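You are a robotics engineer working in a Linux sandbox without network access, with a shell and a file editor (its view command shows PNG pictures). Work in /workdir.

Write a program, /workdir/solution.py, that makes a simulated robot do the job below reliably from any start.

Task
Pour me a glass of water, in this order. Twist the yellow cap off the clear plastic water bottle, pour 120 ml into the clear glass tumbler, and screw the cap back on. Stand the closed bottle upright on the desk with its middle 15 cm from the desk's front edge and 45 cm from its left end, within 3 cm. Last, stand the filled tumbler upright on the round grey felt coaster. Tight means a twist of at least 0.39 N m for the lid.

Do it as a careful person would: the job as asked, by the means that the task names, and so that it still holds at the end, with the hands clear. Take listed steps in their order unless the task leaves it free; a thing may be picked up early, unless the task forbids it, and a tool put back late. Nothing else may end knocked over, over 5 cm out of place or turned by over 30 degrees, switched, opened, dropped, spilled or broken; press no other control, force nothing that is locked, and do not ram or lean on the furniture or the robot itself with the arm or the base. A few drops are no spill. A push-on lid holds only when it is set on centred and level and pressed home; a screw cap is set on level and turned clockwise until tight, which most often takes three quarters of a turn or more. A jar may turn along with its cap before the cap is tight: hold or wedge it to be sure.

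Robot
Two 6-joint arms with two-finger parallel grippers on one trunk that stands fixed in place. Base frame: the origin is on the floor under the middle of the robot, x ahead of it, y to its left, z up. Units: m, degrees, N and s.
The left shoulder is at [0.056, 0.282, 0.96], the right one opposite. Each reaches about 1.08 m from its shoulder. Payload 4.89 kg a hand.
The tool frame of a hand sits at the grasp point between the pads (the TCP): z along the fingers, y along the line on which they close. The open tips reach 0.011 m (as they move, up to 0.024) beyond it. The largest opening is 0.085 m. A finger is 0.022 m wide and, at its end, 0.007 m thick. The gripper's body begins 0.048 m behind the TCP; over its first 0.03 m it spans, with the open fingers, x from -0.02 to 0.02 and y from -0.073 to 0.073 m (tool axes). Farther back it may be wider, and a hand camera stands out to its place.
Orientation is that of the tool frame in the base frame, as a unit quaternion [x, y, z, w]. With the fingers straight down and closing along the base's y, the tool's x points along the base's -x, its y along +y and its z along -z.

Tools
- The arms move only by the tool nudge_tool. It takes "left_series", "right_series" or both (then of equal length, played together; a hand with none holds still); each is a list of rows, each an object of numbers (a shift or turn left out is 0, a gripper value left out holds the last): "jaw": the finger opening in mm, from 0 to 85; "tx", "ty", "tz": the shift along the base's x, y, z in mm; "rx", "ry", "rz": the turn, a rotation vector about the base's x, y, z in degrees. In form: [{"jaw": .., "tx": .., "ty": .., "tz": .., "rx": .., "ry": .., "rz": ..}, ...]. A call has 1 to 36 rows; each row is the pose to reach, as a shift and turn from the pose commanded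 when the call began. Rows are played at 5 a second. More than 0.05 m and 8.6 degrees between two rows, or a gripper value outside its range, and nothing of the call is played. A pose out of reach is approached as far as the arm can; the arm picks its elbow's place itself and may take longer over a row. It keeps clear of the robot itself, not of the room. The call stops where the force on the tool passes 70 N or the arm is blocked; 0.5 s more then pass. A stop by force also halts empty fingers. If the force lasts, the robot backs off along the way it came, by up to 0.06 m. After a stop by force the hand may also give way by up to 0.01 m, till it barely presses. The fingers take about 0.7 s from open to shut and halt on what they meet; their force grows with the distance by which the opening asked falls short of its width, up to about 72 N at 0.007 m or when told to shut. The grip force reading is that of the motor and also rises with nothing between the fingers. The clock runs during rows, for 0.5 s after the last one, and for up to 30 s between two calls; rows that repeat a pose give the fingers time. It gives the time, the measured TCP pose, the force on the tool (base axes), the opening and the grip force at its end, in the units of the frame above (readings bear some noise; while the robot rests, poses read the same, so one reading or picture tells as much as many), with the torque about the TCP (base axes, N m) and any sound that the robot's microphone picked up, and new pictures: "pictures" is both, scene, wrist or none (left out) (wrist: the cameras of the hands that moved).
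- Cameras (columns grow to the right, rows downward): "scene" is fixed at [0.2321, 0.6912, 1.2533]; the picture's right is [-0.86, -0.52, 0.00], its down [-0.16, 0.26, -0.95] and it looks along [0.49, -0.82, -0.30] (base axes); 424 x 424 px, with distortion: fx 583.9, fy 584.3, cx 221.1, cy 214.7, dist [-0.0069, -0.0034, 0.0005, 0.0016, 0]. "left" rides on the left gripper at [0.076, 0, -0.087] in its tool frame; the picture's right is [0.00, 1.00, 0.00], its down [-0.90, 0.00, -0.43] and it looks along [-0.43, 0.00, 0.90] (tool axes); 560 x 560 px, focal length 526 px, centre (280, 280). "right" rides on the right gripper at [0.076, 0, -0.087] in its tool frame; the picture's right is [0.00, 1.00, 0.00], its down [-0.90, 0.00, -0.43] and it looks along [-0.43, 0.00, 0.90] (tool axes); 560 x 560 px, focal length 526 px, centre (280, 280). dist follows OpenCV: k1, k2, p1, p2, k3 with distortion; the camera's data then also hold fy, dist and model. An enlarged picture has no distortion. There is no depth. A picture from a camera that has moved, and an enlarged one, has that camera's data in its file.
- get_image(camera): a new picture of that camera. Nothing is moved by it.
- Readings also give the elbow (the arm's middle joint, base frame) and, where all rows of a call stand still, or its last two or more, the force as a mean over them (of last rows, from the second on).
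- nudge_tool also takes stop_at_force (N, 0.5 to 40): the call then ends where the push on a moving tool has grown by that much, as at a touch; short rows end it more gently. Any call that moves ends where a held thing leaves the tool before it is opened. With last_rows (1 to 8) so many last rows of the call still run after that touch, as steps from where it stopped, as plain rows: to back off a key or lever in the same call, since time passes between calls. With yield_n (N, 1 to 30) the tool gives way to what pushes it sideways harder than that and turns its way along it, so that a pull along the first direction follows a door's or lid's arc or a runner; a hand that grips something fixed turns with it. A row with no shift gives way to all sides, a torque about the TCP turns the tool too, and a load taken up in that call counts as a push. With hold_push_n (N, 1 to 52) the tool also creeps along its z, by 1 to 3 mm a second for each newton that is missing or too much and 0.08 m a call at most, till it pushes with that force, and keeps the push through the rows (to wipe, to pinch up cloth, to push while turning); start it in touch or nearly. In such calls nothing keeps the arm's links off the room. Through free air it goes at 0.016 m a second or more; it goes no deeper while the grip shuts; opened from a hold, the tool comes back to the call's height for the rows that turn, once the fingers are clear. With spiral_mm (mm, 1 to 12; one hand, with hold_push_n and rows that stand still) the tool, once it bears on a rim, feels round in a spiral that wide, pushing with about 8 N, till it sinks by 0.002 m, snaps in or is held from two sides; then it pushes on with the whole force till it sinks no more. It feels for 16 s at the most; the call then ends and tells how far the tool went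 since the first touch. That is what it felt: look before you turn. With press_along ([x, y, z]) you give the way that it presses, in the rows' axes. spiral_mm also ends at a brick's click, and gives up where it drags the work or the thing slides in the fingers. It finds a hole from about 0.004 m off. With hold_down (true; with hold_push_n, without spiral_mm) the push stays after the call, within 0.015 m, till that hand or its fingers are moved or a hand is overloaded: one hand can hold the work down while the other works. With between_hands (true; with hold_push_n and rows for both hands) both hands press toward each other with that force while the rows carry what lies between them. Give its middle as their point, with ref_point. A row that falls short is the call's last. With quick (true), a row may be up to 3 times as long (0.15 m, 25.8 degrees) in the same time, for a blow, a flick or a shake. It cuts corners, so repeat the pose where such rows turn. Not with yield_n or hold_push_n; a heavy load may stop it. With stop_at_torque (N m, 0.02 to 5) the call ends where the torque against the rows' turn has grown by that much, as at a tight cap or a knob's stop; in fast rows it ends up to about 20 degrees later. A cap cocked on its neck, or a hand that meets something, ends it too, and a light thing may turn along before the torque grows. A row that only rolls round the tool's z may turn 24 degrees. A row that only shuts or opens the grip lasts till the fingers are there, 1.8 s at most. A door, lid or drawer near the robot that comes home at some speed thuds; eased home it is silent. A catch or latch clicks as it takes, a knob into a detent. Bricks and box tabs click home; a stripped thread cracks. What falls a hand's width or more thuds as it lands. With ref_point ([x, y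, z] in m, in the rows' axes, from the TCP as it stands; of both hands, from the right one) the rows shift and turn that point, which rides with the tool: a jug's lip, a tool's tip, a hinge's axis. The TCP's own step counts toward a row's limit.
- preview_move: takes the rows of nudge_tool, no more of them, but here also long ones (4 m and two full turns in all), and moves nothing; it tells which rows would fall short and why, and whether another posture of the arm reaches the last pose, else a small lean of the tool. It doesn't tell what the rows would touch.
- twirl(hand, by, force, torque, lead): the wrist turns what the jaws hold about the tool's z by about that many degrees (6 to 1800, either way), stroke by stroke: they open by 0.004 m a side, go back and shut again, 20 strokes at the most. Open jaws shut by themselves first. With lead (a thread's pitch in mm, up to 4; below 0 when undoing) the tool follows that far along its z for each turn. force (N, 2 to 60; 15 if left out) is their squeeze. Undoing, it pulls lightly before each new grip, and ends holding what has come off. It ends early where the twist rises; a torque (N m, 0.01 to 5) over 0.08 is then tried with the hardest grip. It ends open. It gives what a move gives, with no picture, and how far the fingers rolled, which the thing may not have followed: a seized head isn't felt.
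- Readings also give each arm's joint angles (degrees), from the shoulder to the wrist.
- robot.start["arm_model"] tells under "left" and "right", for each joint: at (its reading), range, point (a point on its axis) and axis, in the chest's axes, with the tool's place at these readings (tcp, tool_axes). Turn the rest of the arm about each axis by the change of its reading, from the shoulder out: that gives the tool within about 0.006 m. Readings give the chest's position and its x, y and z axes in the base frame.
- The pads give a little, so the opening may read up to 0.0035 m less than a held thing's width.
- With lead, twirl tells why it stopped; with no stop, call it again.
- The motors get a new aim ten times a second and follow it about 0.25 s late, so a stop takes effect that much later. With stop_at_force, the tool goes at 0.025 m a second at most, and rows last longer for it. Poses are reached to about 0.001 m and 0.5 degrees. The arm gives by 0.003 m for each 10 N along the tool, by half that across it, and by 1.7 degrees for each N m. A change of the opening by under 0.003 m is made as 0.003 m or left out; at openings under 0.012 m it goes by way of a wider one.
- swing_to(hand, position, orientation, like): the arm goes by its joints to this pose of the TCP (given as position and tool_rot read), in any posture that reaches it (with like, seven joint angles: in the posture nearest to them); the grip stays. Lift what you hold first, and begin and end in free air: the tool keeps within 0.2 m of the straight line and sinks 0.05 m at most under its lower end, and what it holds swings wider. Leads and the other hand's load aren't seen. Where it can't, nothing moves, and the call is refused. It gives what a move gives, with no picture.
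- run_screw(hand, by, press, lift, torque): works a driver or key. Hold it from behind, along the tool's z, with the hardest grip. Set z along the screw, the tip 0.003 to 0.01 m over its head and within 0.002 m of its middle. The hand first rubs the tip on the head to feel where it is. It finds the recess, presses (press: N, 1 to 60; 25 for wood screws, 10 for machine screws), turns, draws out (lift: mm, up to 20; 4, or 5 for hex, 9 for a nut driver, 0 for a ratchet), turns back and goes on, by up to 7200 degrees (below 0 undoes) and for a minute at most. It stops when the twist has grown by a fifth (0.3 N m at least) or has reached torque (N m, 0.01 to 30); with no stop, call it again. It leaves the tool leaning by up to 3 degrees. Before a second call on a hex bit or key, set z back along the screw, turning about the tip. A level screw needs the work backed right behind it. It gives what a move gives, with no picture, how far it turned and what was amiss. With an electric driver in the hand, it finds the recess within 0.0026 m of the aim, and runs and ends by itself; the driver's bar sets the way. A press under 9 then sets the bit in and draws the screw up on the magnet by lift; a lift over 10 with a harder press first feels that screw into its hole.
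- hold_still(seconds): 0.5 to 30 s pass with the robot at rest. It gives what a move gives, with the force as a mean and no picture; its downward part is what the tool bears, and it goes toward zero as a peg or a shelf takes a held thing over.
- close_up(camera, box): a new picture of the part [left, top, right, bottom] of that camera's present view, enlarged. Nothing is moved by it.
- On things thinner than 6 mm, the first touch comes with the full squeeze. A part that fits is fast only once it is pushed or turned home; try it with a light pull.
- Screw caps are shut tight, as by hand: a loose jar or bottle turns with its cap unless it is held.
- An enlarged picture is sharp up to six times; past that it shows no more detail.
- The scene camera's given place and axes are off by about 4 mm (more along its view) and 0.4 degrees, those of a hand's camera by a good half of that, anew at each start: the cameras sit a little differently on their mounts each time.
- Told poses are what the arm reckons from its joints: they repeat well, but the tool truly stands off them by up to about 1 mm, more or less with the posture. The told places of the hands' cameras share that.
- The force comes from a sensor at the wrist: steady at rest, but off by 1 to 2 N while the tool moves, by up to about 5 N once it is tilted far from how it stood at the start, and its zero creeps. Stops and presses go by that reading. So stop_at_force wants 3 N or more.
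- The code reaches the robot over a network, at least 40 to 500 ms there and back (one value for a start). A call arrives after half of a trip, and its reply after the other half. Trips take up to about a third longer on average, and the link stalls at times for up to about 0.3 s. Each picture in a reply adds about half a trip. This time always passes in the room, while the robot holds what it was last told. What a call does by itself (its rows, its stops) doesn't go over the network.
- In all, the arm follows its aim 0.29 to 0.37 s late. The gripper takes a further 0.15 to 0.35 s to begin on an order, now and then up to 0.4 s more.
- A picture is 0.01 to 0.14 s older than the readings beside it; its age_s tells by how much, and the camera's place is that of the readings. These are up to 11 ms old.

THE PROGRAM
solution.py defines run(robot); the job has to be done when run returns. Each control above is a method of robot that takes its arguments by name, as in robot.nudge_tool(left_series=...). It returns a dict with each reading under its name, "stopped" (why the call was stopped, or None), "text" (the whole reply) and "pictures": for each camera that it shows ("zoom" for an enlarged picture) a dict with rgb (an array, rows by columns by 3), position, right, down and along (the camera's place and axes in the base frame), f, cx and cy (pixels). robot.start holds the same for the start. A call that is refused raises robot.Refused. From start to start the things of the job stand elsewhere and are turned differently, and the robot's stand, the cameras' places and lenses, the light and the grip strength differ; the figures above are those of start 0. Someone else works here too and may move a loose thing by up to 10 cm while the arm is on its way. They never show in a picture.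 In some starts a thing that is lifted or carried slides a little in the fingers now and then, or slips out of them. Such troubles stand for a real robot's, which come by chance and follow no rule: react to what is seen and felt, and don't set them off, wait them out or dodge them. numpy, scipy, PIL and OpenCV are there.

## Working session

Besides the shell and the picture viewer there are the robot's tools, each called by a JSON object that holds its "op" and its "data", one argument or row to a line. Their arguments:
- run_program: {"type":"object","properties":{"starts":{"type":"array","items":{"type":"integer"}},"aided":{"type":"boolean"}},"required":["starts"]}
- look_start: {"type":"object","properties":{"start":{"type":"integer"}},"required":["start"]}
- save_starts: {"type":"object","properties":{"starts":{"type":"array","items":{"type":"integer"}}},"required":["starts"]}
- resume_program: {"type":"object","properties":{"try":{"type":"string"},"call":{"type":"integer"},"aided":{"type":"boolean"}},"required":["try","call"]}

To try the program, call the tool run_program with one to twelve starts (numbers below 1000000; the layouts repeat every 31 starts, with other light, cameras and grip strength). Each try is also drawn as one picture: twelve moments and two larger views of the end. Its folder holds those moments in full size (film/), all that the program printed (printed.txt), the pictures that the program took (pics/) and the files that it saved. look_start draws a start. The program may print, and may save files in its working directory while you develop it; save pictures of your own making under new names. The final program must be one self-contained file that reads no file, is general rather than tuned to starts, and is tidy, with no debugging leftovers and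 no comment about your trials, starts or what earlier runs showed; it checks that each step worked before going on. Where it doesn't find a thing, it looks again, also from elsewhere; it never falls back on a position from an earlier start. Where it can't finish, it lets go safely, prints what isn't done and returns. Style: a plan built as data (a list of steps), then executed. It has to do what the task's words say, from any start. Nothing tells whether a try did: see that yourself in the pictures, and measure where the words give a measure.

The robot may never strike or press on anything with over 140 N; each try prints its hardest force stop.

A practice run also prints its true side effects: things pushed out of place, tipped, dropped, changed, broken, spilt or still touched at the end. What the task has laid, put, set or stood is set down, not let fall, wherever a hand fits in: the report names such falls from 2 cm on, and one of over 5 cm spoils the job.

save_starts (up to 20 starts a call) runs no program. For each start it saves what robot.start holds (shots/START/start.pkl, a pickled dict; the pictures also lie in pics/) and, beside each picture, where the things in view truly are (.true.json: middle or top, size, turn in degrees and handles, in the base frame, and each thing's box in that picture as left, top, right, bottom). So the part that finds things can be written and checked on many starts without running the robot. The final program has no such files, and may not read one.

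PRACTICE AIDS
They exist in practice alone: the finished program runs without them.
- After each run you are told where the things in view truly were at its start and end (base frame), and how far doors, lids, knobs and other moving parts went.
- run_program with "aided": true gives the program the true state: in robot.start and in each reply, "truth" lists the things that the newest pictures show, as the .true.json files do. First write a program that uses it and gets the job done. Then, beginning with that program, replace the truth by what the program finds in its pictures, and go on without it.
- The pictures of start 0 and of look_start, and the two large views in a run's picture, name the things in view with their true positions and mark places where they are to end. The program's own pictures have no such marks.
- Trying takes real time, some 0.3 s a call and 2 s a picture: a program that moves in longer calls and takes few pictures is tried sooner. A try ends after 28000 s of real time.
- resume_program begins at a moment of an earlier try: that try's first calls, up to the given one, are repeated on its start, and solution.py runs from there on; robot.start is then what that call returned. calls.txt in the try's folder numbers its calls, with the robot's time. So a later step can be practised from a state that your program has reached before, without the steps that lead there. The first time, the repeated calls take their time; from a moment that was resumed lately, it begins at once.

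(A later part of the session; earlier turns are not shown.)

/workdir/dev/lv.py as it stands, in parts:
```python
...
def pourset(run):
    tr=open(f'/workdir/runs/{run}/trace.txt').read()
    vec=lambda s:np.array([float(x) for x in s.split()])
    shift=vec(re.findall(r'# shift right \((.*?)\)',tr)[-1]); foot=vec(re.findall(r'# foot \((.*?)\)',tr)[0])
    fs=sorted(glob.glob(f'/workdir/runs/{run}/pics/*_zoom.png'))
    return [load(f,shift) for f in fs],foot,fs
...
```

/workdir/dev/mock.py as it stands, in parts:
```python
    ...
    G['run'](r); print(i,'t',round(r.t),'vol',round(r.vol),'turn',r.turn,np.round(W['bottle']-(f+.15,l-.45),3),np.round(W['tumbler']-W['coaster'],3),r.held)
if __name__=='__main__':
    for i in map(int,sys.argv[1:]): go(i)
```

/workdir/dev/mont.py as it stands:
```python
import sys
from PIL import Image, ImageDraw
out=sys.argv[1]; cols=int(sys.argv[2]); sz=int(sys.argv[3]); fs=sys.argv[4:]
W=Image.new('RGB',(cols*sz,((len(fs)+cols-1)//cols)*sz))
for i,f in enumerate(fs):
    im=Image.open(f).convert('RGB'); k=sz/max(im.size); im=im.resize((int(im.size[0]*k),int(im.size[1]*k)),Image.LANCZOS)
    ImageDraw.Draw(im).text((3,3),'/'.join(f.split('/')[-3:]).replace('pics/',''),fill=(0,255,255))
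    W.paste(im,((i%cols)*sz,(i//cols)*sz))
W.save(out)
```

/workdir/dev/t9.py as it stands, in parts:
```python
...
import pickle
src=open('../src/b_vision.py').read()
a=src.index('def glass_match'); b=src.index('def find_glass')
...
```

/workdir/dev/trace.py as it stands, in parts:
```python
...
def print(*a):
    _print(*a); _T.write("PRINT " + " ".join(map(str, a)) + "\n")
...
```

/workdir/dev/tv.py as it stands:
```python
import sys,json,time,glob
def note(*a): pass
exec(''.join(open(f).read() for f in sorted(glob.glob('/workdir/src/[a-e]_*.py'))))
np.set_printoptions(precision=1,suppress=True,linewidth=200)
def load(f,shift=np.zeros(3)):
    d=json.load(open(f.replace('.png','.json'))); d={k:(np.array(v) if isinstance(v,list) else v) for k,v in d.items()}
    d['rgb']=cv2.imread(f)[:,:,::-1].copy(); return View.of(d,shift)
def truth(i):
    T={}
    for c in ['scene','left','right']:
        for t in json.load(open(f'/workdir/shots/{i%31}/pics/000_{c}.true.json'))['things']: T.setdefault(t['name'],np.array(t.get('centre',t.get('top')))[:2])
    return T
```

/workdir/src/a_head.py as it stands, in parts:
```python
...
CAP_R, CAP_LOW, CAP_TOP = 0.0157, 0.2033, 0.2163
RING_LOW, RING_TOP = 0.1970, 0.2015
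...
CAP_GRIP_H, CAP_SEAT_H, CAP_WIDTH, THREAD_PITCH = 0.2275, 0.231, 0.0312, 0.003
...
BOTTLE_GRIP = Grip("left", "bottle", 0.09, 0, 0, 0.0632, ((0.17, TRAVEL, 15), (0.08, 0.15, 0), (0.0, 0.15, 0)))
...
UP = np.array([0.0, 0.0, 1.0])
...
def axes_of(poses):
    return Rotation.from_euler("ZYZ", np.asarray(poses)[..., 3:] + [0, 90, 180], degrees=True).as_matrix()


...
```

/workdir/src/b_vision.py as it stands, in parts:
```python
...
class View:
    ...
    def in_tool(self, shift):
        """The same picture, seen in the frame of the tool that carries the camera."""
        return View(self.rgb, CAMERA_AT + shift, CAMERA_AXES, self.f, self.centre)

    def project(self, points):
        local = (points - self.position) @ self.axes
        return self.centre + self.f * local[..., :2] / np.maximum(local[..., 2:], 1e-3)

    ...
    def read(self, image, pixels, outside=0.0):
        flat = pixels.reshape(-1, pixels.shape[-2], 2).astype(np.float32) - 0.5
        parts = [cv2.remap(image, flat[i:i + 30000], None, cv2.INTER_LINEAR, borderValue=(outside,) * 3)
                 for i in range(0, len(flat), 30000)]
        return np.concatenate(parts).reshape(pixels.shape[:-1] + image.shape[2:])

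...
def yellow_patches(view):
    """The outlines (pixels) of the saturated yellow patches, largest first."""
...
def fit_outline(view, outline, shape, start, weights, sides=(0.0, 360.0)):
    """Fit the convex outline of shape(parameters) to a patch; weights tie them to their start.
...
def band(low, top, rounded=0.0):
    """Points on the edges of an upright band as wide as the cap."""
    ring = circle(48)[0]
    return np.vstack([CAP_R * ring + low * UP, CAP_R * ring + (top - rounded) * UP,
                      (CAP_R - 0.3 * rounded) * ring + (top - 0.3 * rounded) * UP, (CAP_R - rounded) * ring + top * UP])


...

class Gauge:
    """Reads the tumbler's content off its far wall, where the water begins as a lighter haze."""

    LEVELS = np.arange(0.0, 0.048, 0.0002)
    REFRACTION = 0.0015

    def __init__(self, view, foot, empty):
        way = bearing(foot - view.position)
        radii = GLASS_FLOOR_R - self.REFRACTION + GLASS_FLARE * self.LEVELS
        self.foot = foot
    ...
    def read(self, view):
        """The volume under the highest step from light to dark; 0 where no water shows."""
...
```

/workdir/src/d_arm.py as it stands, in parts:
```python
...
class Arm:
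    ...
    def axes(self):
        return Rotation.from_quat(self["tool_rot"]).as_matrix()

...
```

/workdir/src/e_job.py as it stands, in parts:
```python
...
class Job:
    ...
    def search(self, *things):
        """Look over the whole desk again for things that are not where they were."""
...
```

```bash
cd /workdir; cat > dev/sum.sh <<'E'
#!/bin/bash
# summary of tries
for d in "$@"; do echo "== $d"; t=$d/trace.txt
grep -E "# weight" $t | awk '{printf "%s ",$3} END{if(NR)print "weights"}'
grep -E "# (pour|calm)" $t | awk '/pour/{if($4>0||p)printf "%.1f:%.0f ",$3,$4; if($4>0)p=1} /calm/{printf "[%.1f] ",$3} END{print ""}'
grep -E "# (touch|seat|turned|more|set down|cap|lip|tight)" $t | sed 's/^ *# //' | cut -c1-150| tr '\n' ';'; echo
grep -E "^PRINT|REFUSED| X \[" $t | cut -c1-200
done
E
chmod +x dev/sum.sh; dev/sum.sh runs/012_start*; cd dev; python3 lv.py 012_start4 012_start5 012_start6 012_start7
```

```text
== runs/012_start4
4.4200 4.4600 3.9800 2.9900 2.6900 3.2900 weights
81.5:18 82.2:30 82.2:40 82.2:48 82.9:55 83.6:63 84.3:73 85.0:87 85.0:97 85.0:105 85.0:110 85.0:113 85.0:115 85.3:112 85.6:129 [122.4] [122.3] [122.0] 
set down 0.0002;set down 0.0005;set down 0.0041;touch 0.2282;seat 0.2282 (0.0007 0.0002);turned 252.0000 -0.3900 0.2258;more 0.2600;more 0.4500;more 0.5700;set down 0.0198;set down 0.0054;
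PRINT The tumbler holds 122 ml.
PRINT Done.
== runs/012_start5
4.3400 4.3100 4.3700 3.0400 3.4700 3.2500 weights
81.5:34 81.5:51 81.5:54 82.2:58 82.9:69 83.6:81 84.2:95 84.2:107 84.2:111 84.2:115 84.6:123 84.6:125 [118.7] [118.4] [118.2] 
set down 0.0000;set down 0.0005;touch 0.2302;seat 0.2302 (0.0000 -0.0003);turned 253.0000 -0.3900 0.2276;more 0.3400;more 0.4800;more 0.5500;set down 0.0000;set down 0.0054;
PRINT The tumbler holds 118 ml.
PRINT Done.
== runs/012_start6
4.1100 3.8700 4.7500 2.8000 3.0100 2.8800 weights
83.0:23 83.0:40 83.0:48 83.0:56 83.7:58 84.4:66 85.1:77 85.1:90 85.1:95 85.1:102 85.1:101 85.5:106 85.9:108 85.9:114 85.9:119 85.9:123 [120.1] [120.0] [119.9] 
set down 0.0004;set down 0.0006;touch 0.2305;seat 0.2305 (-0.0002 -0.0001);turned 253.0000 -0.3700 0.2278;more 0.1600;more 0.4300;more 0.5400;more 0.6200;set down 0.0000;set down 0.0055;
PRINT The tumbler holds 120 ml.
PRINT Done.
== runs/012_start7
3.6800 3.9800 2.9500 2.6400 2.7400 2.8400 weights
83.0:19 83.7:30 83.7:39 84.4:52 85.1:63 85.8:73 86.5:89 86.5:102 86.5:108 86.5:112 86.5:114 86.8:118 87.1:123 87.4:131 [126.3] [126.2] [126.2] 
set down 0.0006;set down 0.0003;set down 0.0015;touch 0.2269;seat 0.2269 (0.0001 -0.0001);turned 255.0000 -0.3700 0.2223;more 0.3200;more 0.4700;more 0.5600;set down 0.0005;set down 0.0053;
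PRINT The tumbler holds 126 ml.
PRINT Done.
012_start4 [ 785.2 -180.2  750.6] 33
012_start5 [812.6 -84.1 752.6] 30
012_start6 [786.1 -70.7 752.9] 35
012_start7 [872.7 -58.1 750.7] 33
```

View /workdir/pics/m1.png

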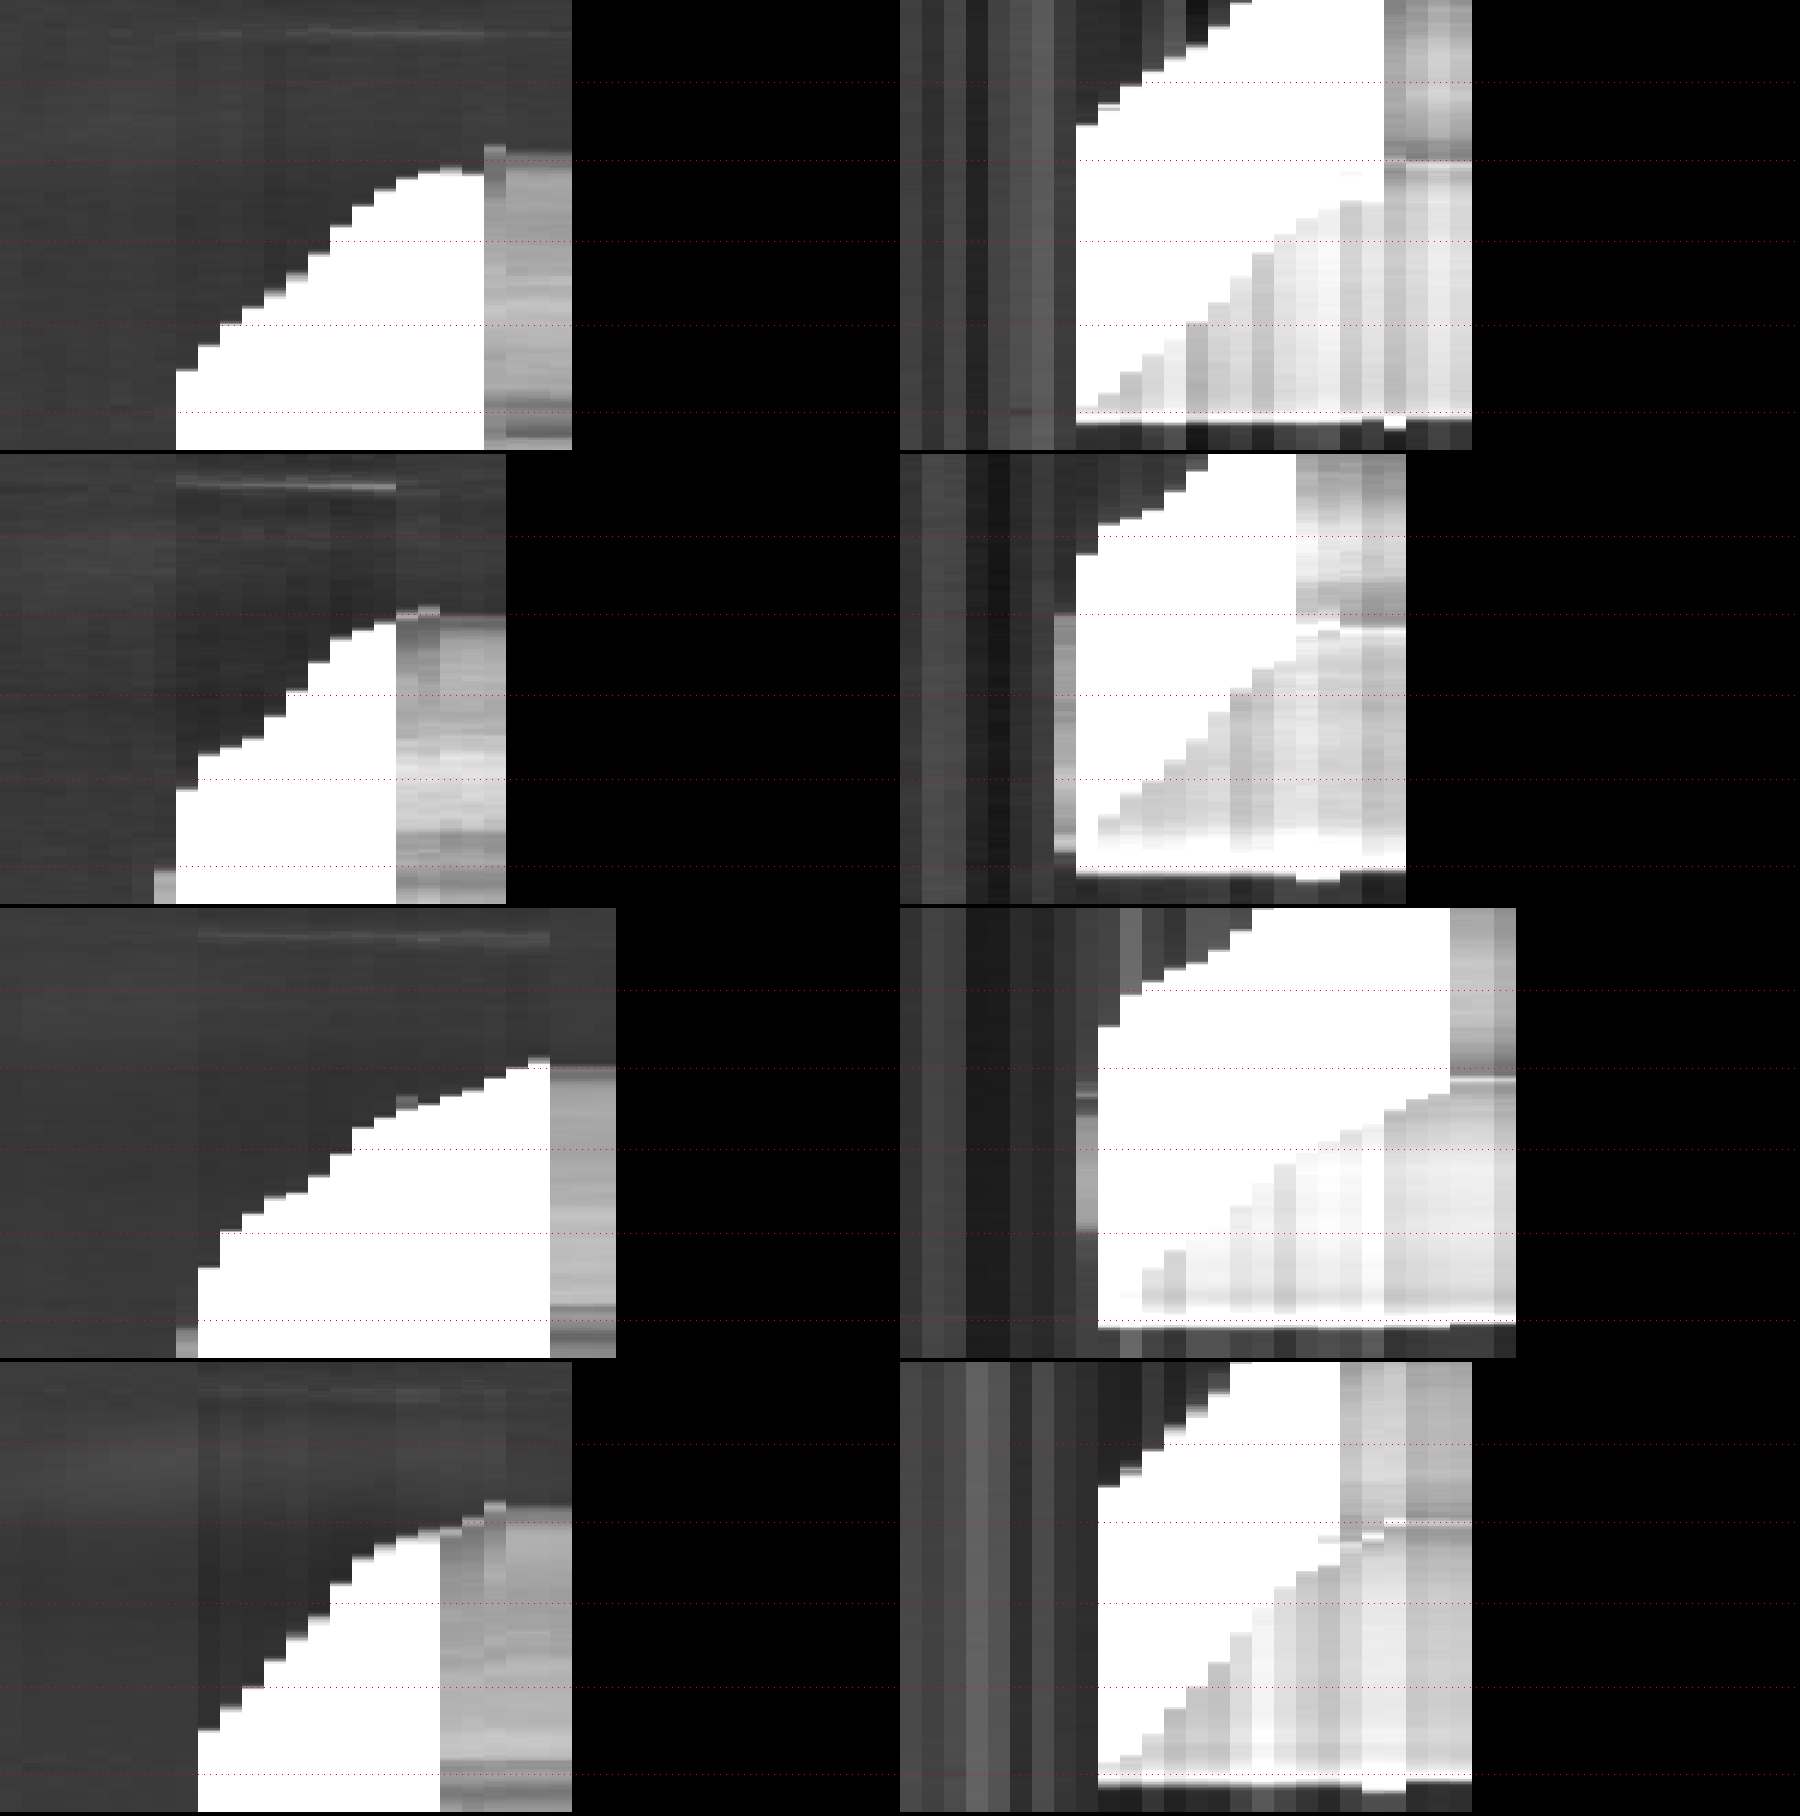

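```bash
cd /workdir; cat > dev/capslide.py <<'E'
import sys,re,numpy as np
for run in sys.argv[1:]:
    p=None; out=[]; w=1
    for l in open(run+'/trace.txt'):
        m=re.search(r'^(\d+) t=(\S+).* r n=.*p=\[(.*?)\].* w=(\S+)',l)
        if m: p=np.array(eval(m[3])); w=float(m[4]); n=m[1]
        m=re.search(r'T lid \[(.*?)\] tilt (\S+)',l)
        if m and w<0.034:
            d=np.array(eval(m[1]))-p; s=f'{n}:{np.round(d*1000).astype(int).tolist()}/{np.linalg.norm(d)*1000:.0f} t{m[2]}'
            if not out or out[-1]!=s: out.append(s)
    print(run,'  '.join(out))
E
python3 dev/capslide.py runs/011_start* runs/012_start*; grep -B8 -A8 "set down 0.0198" runs/012_start4/trace.txt | cut -c1-220
```

```text
runs/011_start0 46:[-1, 0, -19]/19 t0  51:[9, 16, -7]/19 t66  51:[9, 15, -7]/18 t66  135:[1, -1, -18]/18 t0  139:[-1, 1, -18]/18 t0  142:[0, 0, -18]/18 t0
runs/011_start1 59:[0, 0, -18]/19 t0  64:[3, 9, -3]/10 t66  64:[4, 9, -3]/10 t66  64:[3, 9, -3]/10 t66  64:[4, 9, -3]/10 t66  64:[3, 9, -3]/10 t66  64:[4, 9, -3]/10 t66  64:[3, 9, -3]/10 t66  64:[4, 9, -3]/10 t66  64:[3, 9, -3]/10 t66  64:[4, 9, -3]/10 t66  64:[3, 9, -3]/10 t66  64:[4, 9, -3]/10 t66  64:[3, 9, -3]/10 t66  64:[4, 9, -3]/10 t66  64:[3, 9, -3]/10 t66  64:[4, 9, -3]/10 t66  64:[3, 9, -3]/10 t66  64:[4, 9, -3]/10 t66  64:[3, 9, -3]/10 t66  64:[4, 9, -3]/10 t66  64:[3, 9, -3]/10 t66  162:[-1, 1, -11]/11 t1  166:[0, -1, -10]/10 t1  169:[1, 0, -11]/11 t1
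runs/011_start2 59:[0, 1, -18]/18 t0  64:[8, 14, -7]/17 t67  127:[0, 1, -18]/18 t0  131:[0, 0, -17]/17 t0  134:[0, 0, -18]/18 t0
runs/011_start3 67:[0, 1, -16]/16 t0  72:[6, 12, -6]/15 t66  72:[7, 13, -6]/16 t66  152:[0, 0, -8]/8 t1  156:[-1, 0, -5]/5 t0  159:[-1, 0, -5]/5 t0
runs/012_start4 59:[0, 0, -18]/18 t0  85:[7, 14, -7]/17 t67  184:[1, 0, -17]/17 t0  188:[0, 1, -18]/18 t0  191:[-1, 1, -15]/15 t0
runs/012_start5 46:[0, 0, -18]/18 t0  72:[7, 14, -7]/17 t66  164:[0, 1, -18]/18 t0  168:[0, 0, -18]/18 t0  171:[0, 0, -18]/18 t0
runs/012_start6 47:[0, 0, -17]/17 t1  73:[7, 14, -7]/17 t66  175:[0, 0, -17]/17 t1  179:[0, -1, -18]/18 t0  182:[0, 0, -18]/18 t1
runs/012_start7 59:[0, 0, -18]/18 t0  85:[3, 11, -4]/12 t67  85:[4, 11, -5]/13 t67  184:[-1, 0, -12]/12 t0  188:[1, 0, -12]/12 t0  191:[0, 0, -12]/12 t0
202 t=313.5 [1290] nudge  r n=3  p=[0.7541, -0.0611, 1.0346] j6=93.1 w=0.085 F=[0.0, 0.5, -0.2] M=[-0.08, -0.03, 0.0]
203 t=None [1293] get_i {'camera': 'right'}
      T lid [0.754, -0.061, 0.96] tilt 0 yaw -72.0 z [0.954, 0.967]
204 t=318.3 [1309] nudge  r n=18  p=[0.5002, -0.3303, 1.1503] j6=-5.8 w=0.085 F=[0.0, 0.0, 0.3] M=[-0.01, -0.02, 0.0]
   # plan ((l:bottle (((0.7516 -0.0603) -34.7791) ((0.7760 0.0000) -30.3956))))
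205 t=321.2 [1321] nudge  l n=7  p=[0.7757, -0.0002, 0.8604] j6=0.2 w=0.062 F=[1.9, -0.2, 1.1] M=[0.04, 0.13, -0.21]
206 t=322.4 [1326] nudge {'stop_at_force': 3.0} l n=10  p=[0.7759, -0.0002, 0.8601] j6=0.2 w=0.062 F=[1.6, -0.7, 1.9] M=[0.0, 0.13, -0.21] STOP stopped in row 3 (left hand): the force on the tool changed by as much as wa
207 t=323.6 [1331] nudge {'stop_at_force': 3.0} l n=10  p=[0.7761, -0.0006, 0.8598] j6=-0.2 w=0.062 F=[1.5, -0.7, 1.7] M=[-0.04, 0.09, -0.23] STOP stopped in row 3 (left hand): the force on the tool changed by as much as
   # set down 0.0198
   # plan ()
208 t=325.3 [1335] nudge  l n=2 85.0 p=[0.7762, -0.0004, 0.8599] j6=-0.2 w=0.085 F=[2.0, 0.9, 0.4] M=[0.03, 0.07, -0.23]
209 t=327.4 [1341] nudge  l n=6  p=[0.7077, 0.0406, 0.8997] j6=-0.1 w=0.085 F=[3.0, 1.2, 0.6] M=[0.05, 0.09, -0.34]
210 t=None [1343] get_i {'camera': 'left'}
      T water bottle [0.781, -0.005, 0.856] tilt 0 yaw -136.0 z [0.75, 0.963]
      T lid [0.781, -0.005, 0.96] tilt 0 yaw -68.0 z [0.954, 0.967]
   # found bottle (0.7828 -0.0053)
211 t=330.1 [1349] nudge  l n=8  p=[0.6292, 0.0857, 1.0598] j6=-4.9 w=0.085 F=[2.0, 1.1, 0.3] M=[-0.02, 0.1, -0.24]
```

```bash
cd /workdir; python3 dev/mont.py pics/m1.png 4 400 runs/011_start3/pics/{086,092,180,188}_right.png runs/011_start1/pics/{076,083,191,199}_right.png
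```

```text
(no output)
```

View /workdir/pics/m1.png

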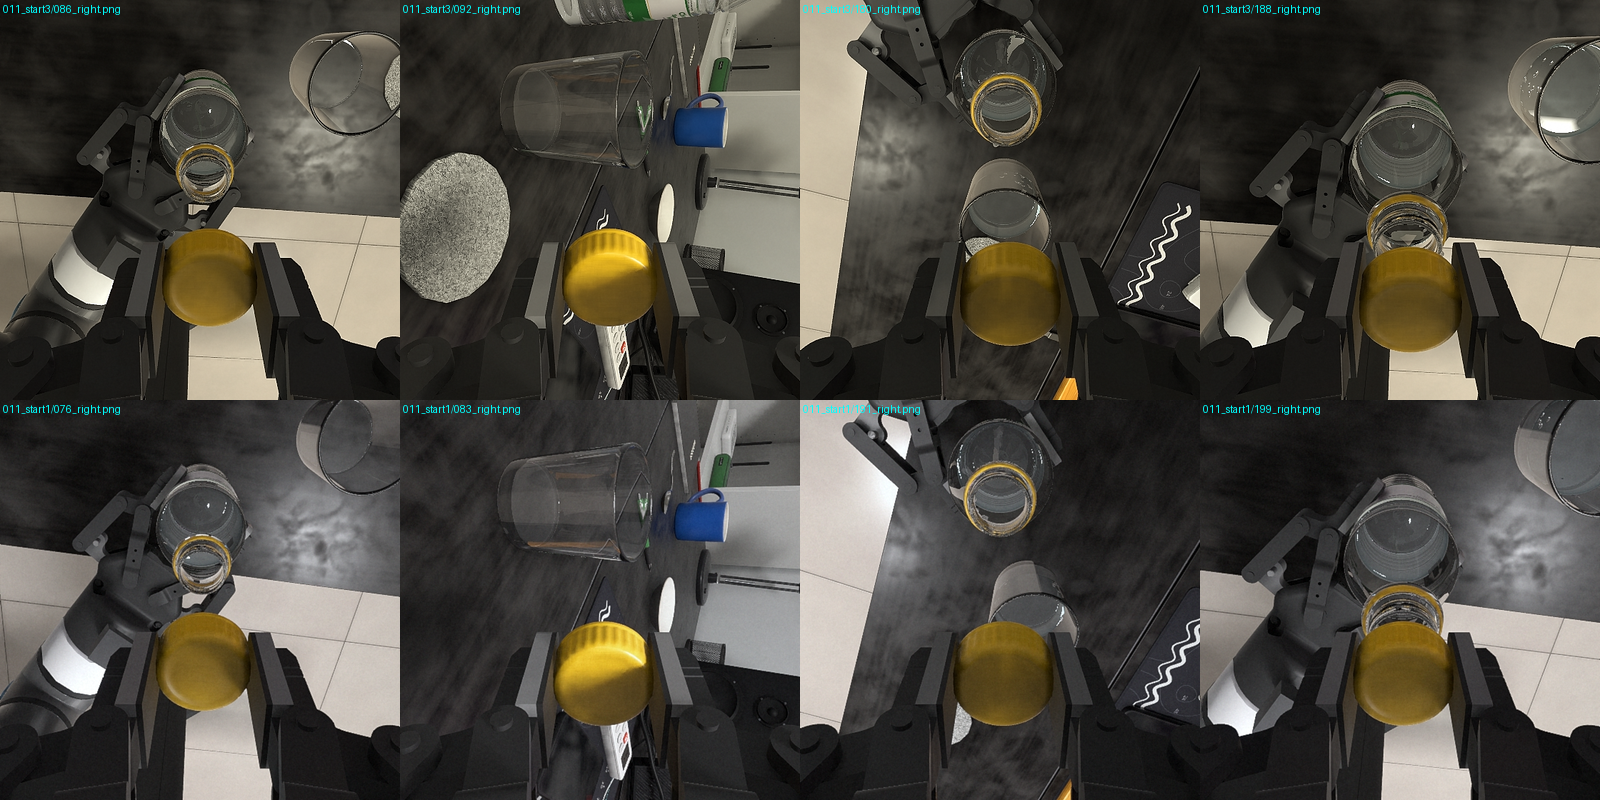

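```bash
cd /workdir; cat >> src/b_vision.py <<'E'
E
python3 - <<'E'
p='src/b_vision.py'; s=open(p).read()
s=s.replace('''class Gauge:
''','''def fit_patch(view, shape, count, reach, sides=(0.0, 360.0)):
    """The shifts, at most reach, with which shape(shifts) covers a yellow patch best, or None."""
    fits = [fit_outline(view, outline, shape, np.zeros(count), 30.0, sides) for outline in yellow_patches(view)
            if np.ptp(outline, axis=0).max() > 0.6 * np.ptp(view.project(shape(np.zeros(count))), axis=0).max()]
    fits = [(misfit, shifts) for shifts, misfit in fits if misfit < 0.0012 and np.abs(shifts).max() < reach]
    return min(fits, key=lambda fit: fit[0])[1] if fits else None


def cap_slide(view):
    """How far the held cap has slid into the hand, in a view in the tool's frame; None if it is gone."""
    points = CAP_GRIP_H * UP - band(CAP_LOW, CAP_TOP, 0.0025)
    shifts = fit_patch(view, lambda p: points - p[0] * UP, 1, 0.03, (55.0, 125.0))
    return None if shifts is None else shifts[0]


def neck_slide(view, position, axes):
    """How far the neck of the bottle in this hand has moved along the tool's x and z, or None."""
    points = band(RING_LOW, RING_TOP)[:, ::-1] - [BOTTLE_GRIP.height, 0, 0]
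    return fit_patch(view, lambda p: position + (points + [p[0], 0, p[1]]) @ axes.T, 2, 0.045)


class Gauge:
''')
open(p,'w').write(s)
E
cd dev; cat > t10.py <<'E'
from tv import *
import re
vec=lambda s:np.array([float(x) for x in s.replace(',',' ').split()])
def walk(run):
    """yield (file, camera, state) for each picture in the order of the trace"""
    fs=sorted(f for f in glob.glob(f'/workdir/runs/{run}/pics/*.png') if '/000_' not in f)
    L=open(f'/workdir/runs/{run}/trace.txt').read().split('\n'); st={'shift':{}}; k=0
    for m in re.finditer(r'# shift (\w+) \((.*?)\)','\n'.join(L)): st['shift'][m[1]]=vec(m[2])
    for i,l in enumerate(L):
        m=re.search(r' ([lr]) n=.*p=\[(.*?)\] j6=(\S+) w=(\S+)',l)
        if m: st[m[1]]=vec(m[2]); st[m[1]+'w']=float(m[4]); st[m[1]+'j']=float(m[3])
        if re.match(r'\d+ t=None',l):
            j=i+1
            while L[j].startswith('      T'):
                m=re.match(r' +T (.*?) \[(.*?)\] tilt (\S+)',L[j]); st[m[1]]=vec(m[2]); j+=1
            cam='left' if 'left' in l else 'right'
            yield fs[k],cam,st; k+=1
if __name__=='__main__':
  for run in sys.argv[1:]:
    out=[]
    for f,cam,st in walk(run):
        if cam=='right' and 'zoom' not in f:
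            v=load(f).in_tool(st['shift']['right']); s=cap_slide(v)
            if st['rw']<0.034: out.append(f"{17.7-np.linalg.norm(st['lid']-st['r'])*1000:.1f}/{np.nan if s is None else s*1000:.1f}")
            elif s is not None: out.append(f'FALSE {f[-13:]} {s:.4f}')
    print(run,'  '.join(out))
E
python3 t10.py 011_start{0,1,2,3} 012_start{4,5,6,7}
cat > t11.py <<'E'
from t10 import *
for run in sys.argv[1:]:
    out=[]; tr=open(f'/workdir/runs/{run}/trace.txt').read()
    tilts=[0,48]+[float(x) for x in re.findall(r'# pour (\S+)',tr)]; k=0
    for f,cam,st in walk(run):
        if 'zoom' in f:
            if 1<=k<len(tilts) and k%2:
                for heading in (-20,):
                    A=axes_of([0,0,0,heading,0,-st['lj']]); v=load(f,st['shift']['right']); s=neck_slide(v,st['l'],A)
                    d=(st['water bottle']-st['l'])@A-[0.0165,0,0]
                    out.append(f"{tilts[k]:.0f}:({d[0]*1e3:.0f},{d[2]*1e3:.0f})"+('-' if s is None else f"({s[0]*1e3:.0f},{s[1]*1e3:.0f})"))
            k+=1
    print(run,' '.join(out))
E
python3 t11.py 011_start{0,1,2,3} 012_start{4,5,6,7}
```

```text
011_start0 -0.9/-2.3  -1.3/-2.4  -0.4/-2.2  0.1/-2.3  0.1/-2.4
011_start1 -0.8/-2.1  7.6/4.5  6.8/4.8  7.5/4.6  6.5/4.7
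011_start2 -0.5/-1.1  0.4/-1.3  -0.0/-1.1  0.3/-1.2  -0.4/-1.2
011_start3 1.9/2.4  2.7/2.2  10.1/10.5  12.8/13.2  12.8/13.2
012_start4 -0.1/-1.4  0.3/-0.9  0.6/-0.9  0.2/-0.8  2.9/0.6
012_start5 0.1/-1.3  0.4/-1.8  0.2/-1.3  -0.0/-1.7  -0.0/-1.3
012_start6 0.8/-1.5  0.4/-1.8  0.4/-1.5  0.1/-1.6  -0.0/-1.5
012_start7 -0.1/-1.3  5.7/3.6  6.0/4.0  5.4/3.8  5.5/4.0
011_start0 48:(-1,-1)- 60:(-1,-1)- 66:(-1,-2)(-1,-3) 70:(-1,-1)(0,-4) 76:(-1,-2)- 74:(-1,-1)(-1,-3) 76:(-1,-1)- 78:(-1,-2)- 77:(-1,-2)(-7,-1) 79:(-1,-2)- 79:(-1,-1)(-9,-1) 77:(-1,-2)(-7,-2) 80:(-1,-1)(-7,-2) 82:(-1,-1)- 79:(-0,-1)- 80:(-1,-1)(-9,-1) 81:(-1,-2)-
011_start1 48:(0,-2)- 60:(0,-2)- 66:(1,-2)- 70:(1,-1)(8,-8) 76:(0,-2)- 78:(1,-2)- 82:(0,-2)- 83:(1,-2)- 81:(1,-2)- 84:(1,-2)- 83:(1,-2)- 84:(1,-2)(-16,-1) 87:(1,-2)- 83:(1,-3)- 85:(1,-2)- 83:(1,-2)(-13,-2) 84:(0,-2)- 86:(0,-1)-
011_start2 48:(1,-2)- 60:(1,-2)- 66:(1,-2)- 70:(1,-2)(-3,-3) 76:(1,-2)(-6,-2) 78:(1,-2)- 80:(1,-3)- 79:(1,-2)(-7,-2) 82:(1,-2)- 81:(2,-2)(-8,-1) 81:(1,-2)(-6,-3) 84:(0,-2)-
011_start3 48:(-1,-1)- 60:(-2,-2)- 66:(-1,-1)- 70:(-1,-1)(3,-4) 76:(-1,-2)(0,-4) 78:(-2,-0)(-8,-1) 82:(-1,-1)- 82:(-2,-1)- 80:(-1,-1)(-9,0) 83:(-2,-1)- 82:(-1,-1)(-9,0) 83:(-1,-1)(-14,0) 84:(-1,-1)(-14,1) 85:(-1,-1)(-15,1) 86:(-1,-1)-
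012_start4 48:(-1,-0)- 60:(-1,0)- 66:(-1,0)(-4,-1) 70:(-1,0)(-5,-0) 72:(-1,-0)(-7,1) 76:(-0,0)(-8,1) 78:(-1,0)(-9,1) 82:(-1,-0)- 82:(-1,1)- 83:(-2,1)- 84:(-1,0)- 85:(-0,0)- 85:(-1,0)(-2,-1) 85:(-1,0)(-2,-1) 86:(-1,0)-
012_start5 48:(-0,-0)- 60:(-1,0)- 66:(-0,-0)- 70:(-0,0)(4,-2) 72:(-1,0)(4,-2) 76:(-0,0)- 78:(-0,-0)- 82:(-1,0)- 82:(-0,-0)(-13,3) 83:(-1,-0)- 84:(-1,0)- 84:(-1,0)- 85:(-1,0)(-12,3)
012_start6 48:(-0,-1)- 60:(-0,-1)- 66:(-1,-0)- 70:(-1,-1)- 72:(-1,-1)- 76:(-1,-2)- 78:(-0,-1)- 82:(-0,-1)(-8,0) 83:(-1,-1)- 83:(-0,-1)- 84:(-0,-1)(-16,3) 85:(-0,-1)(-13,2) 85:(-1,-1)(-13,2) 85:(-0,-0)(-12,2) 86:(-1,-2)(-11,1) 86:(-1,-1)(-7,0)
012_start7 48:(-2,5)- 60:(-2,5)- 66:(-2,5)- 70:(-3,5)(0,17) 72:(-3,5)(2,16) 76:(-2,5)(-1,17) 78:(-3,5)(-11,19) 82:(-3,5)- 84:(-3,5)(-13,19) 84:(-3,5)(-13,20) 86:(-3,5)(-13,20) 86:(-2,5)(-6,20) 86:(-3,5)(-10,19) 87:(-3,5)(-11,20) 87:(-3,5)(-5,18)
```

```bash
cd /workdir/dev; cat > t12.py <<'E'
from t10 import *
tiles=[]
for run in sys.argv[1:]:
    k=0; row=[]
    for f,cam,st in walk(run):
        if 'zoom' in f:
            if k in (2,4,6,9,12,15,18,21):
                A=axes_of([0,0,0,-20,0,-st['lj']]); v=load(f,st['shift']['right'])
                P=st['l']+(band(RING_LOW,RING_TOP)[:,::-1]-[0.09,0,0])@A.T; px=v.project(P); c=px.mean(0).astype(int)
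                im=cv2.resize(v.rgb[:,:,::-1].copy(),None,fx=1.5,fy=1.5)
                for o in yellow_patches(v): cv2.polylines(im,[(o*1.5).astype(np.int32)],True,(255,0,0))
                cv2.polylines(im,[(cv2.convexHull(px.astype(np.float32))[:,0]*1.5).astype(np.int32)],True,(0,0,255))
                im=cv2.copyMakeBorder(im,200,200,200,200,cv2.BORDER_CONSTANT); x,y=(c*1.5+200).astype(int)
                row.append(im[y-115:y+115,x-115:x+115])
            k+=1
    tiles.append(np.hstack(row))
cv2.imwrite('/workdir/pics/m1.png',np.vstack(tiles))
E
python3 t12.py 011_start{0,1,3} 012_start{5,7}
```

```text
(no output)
```

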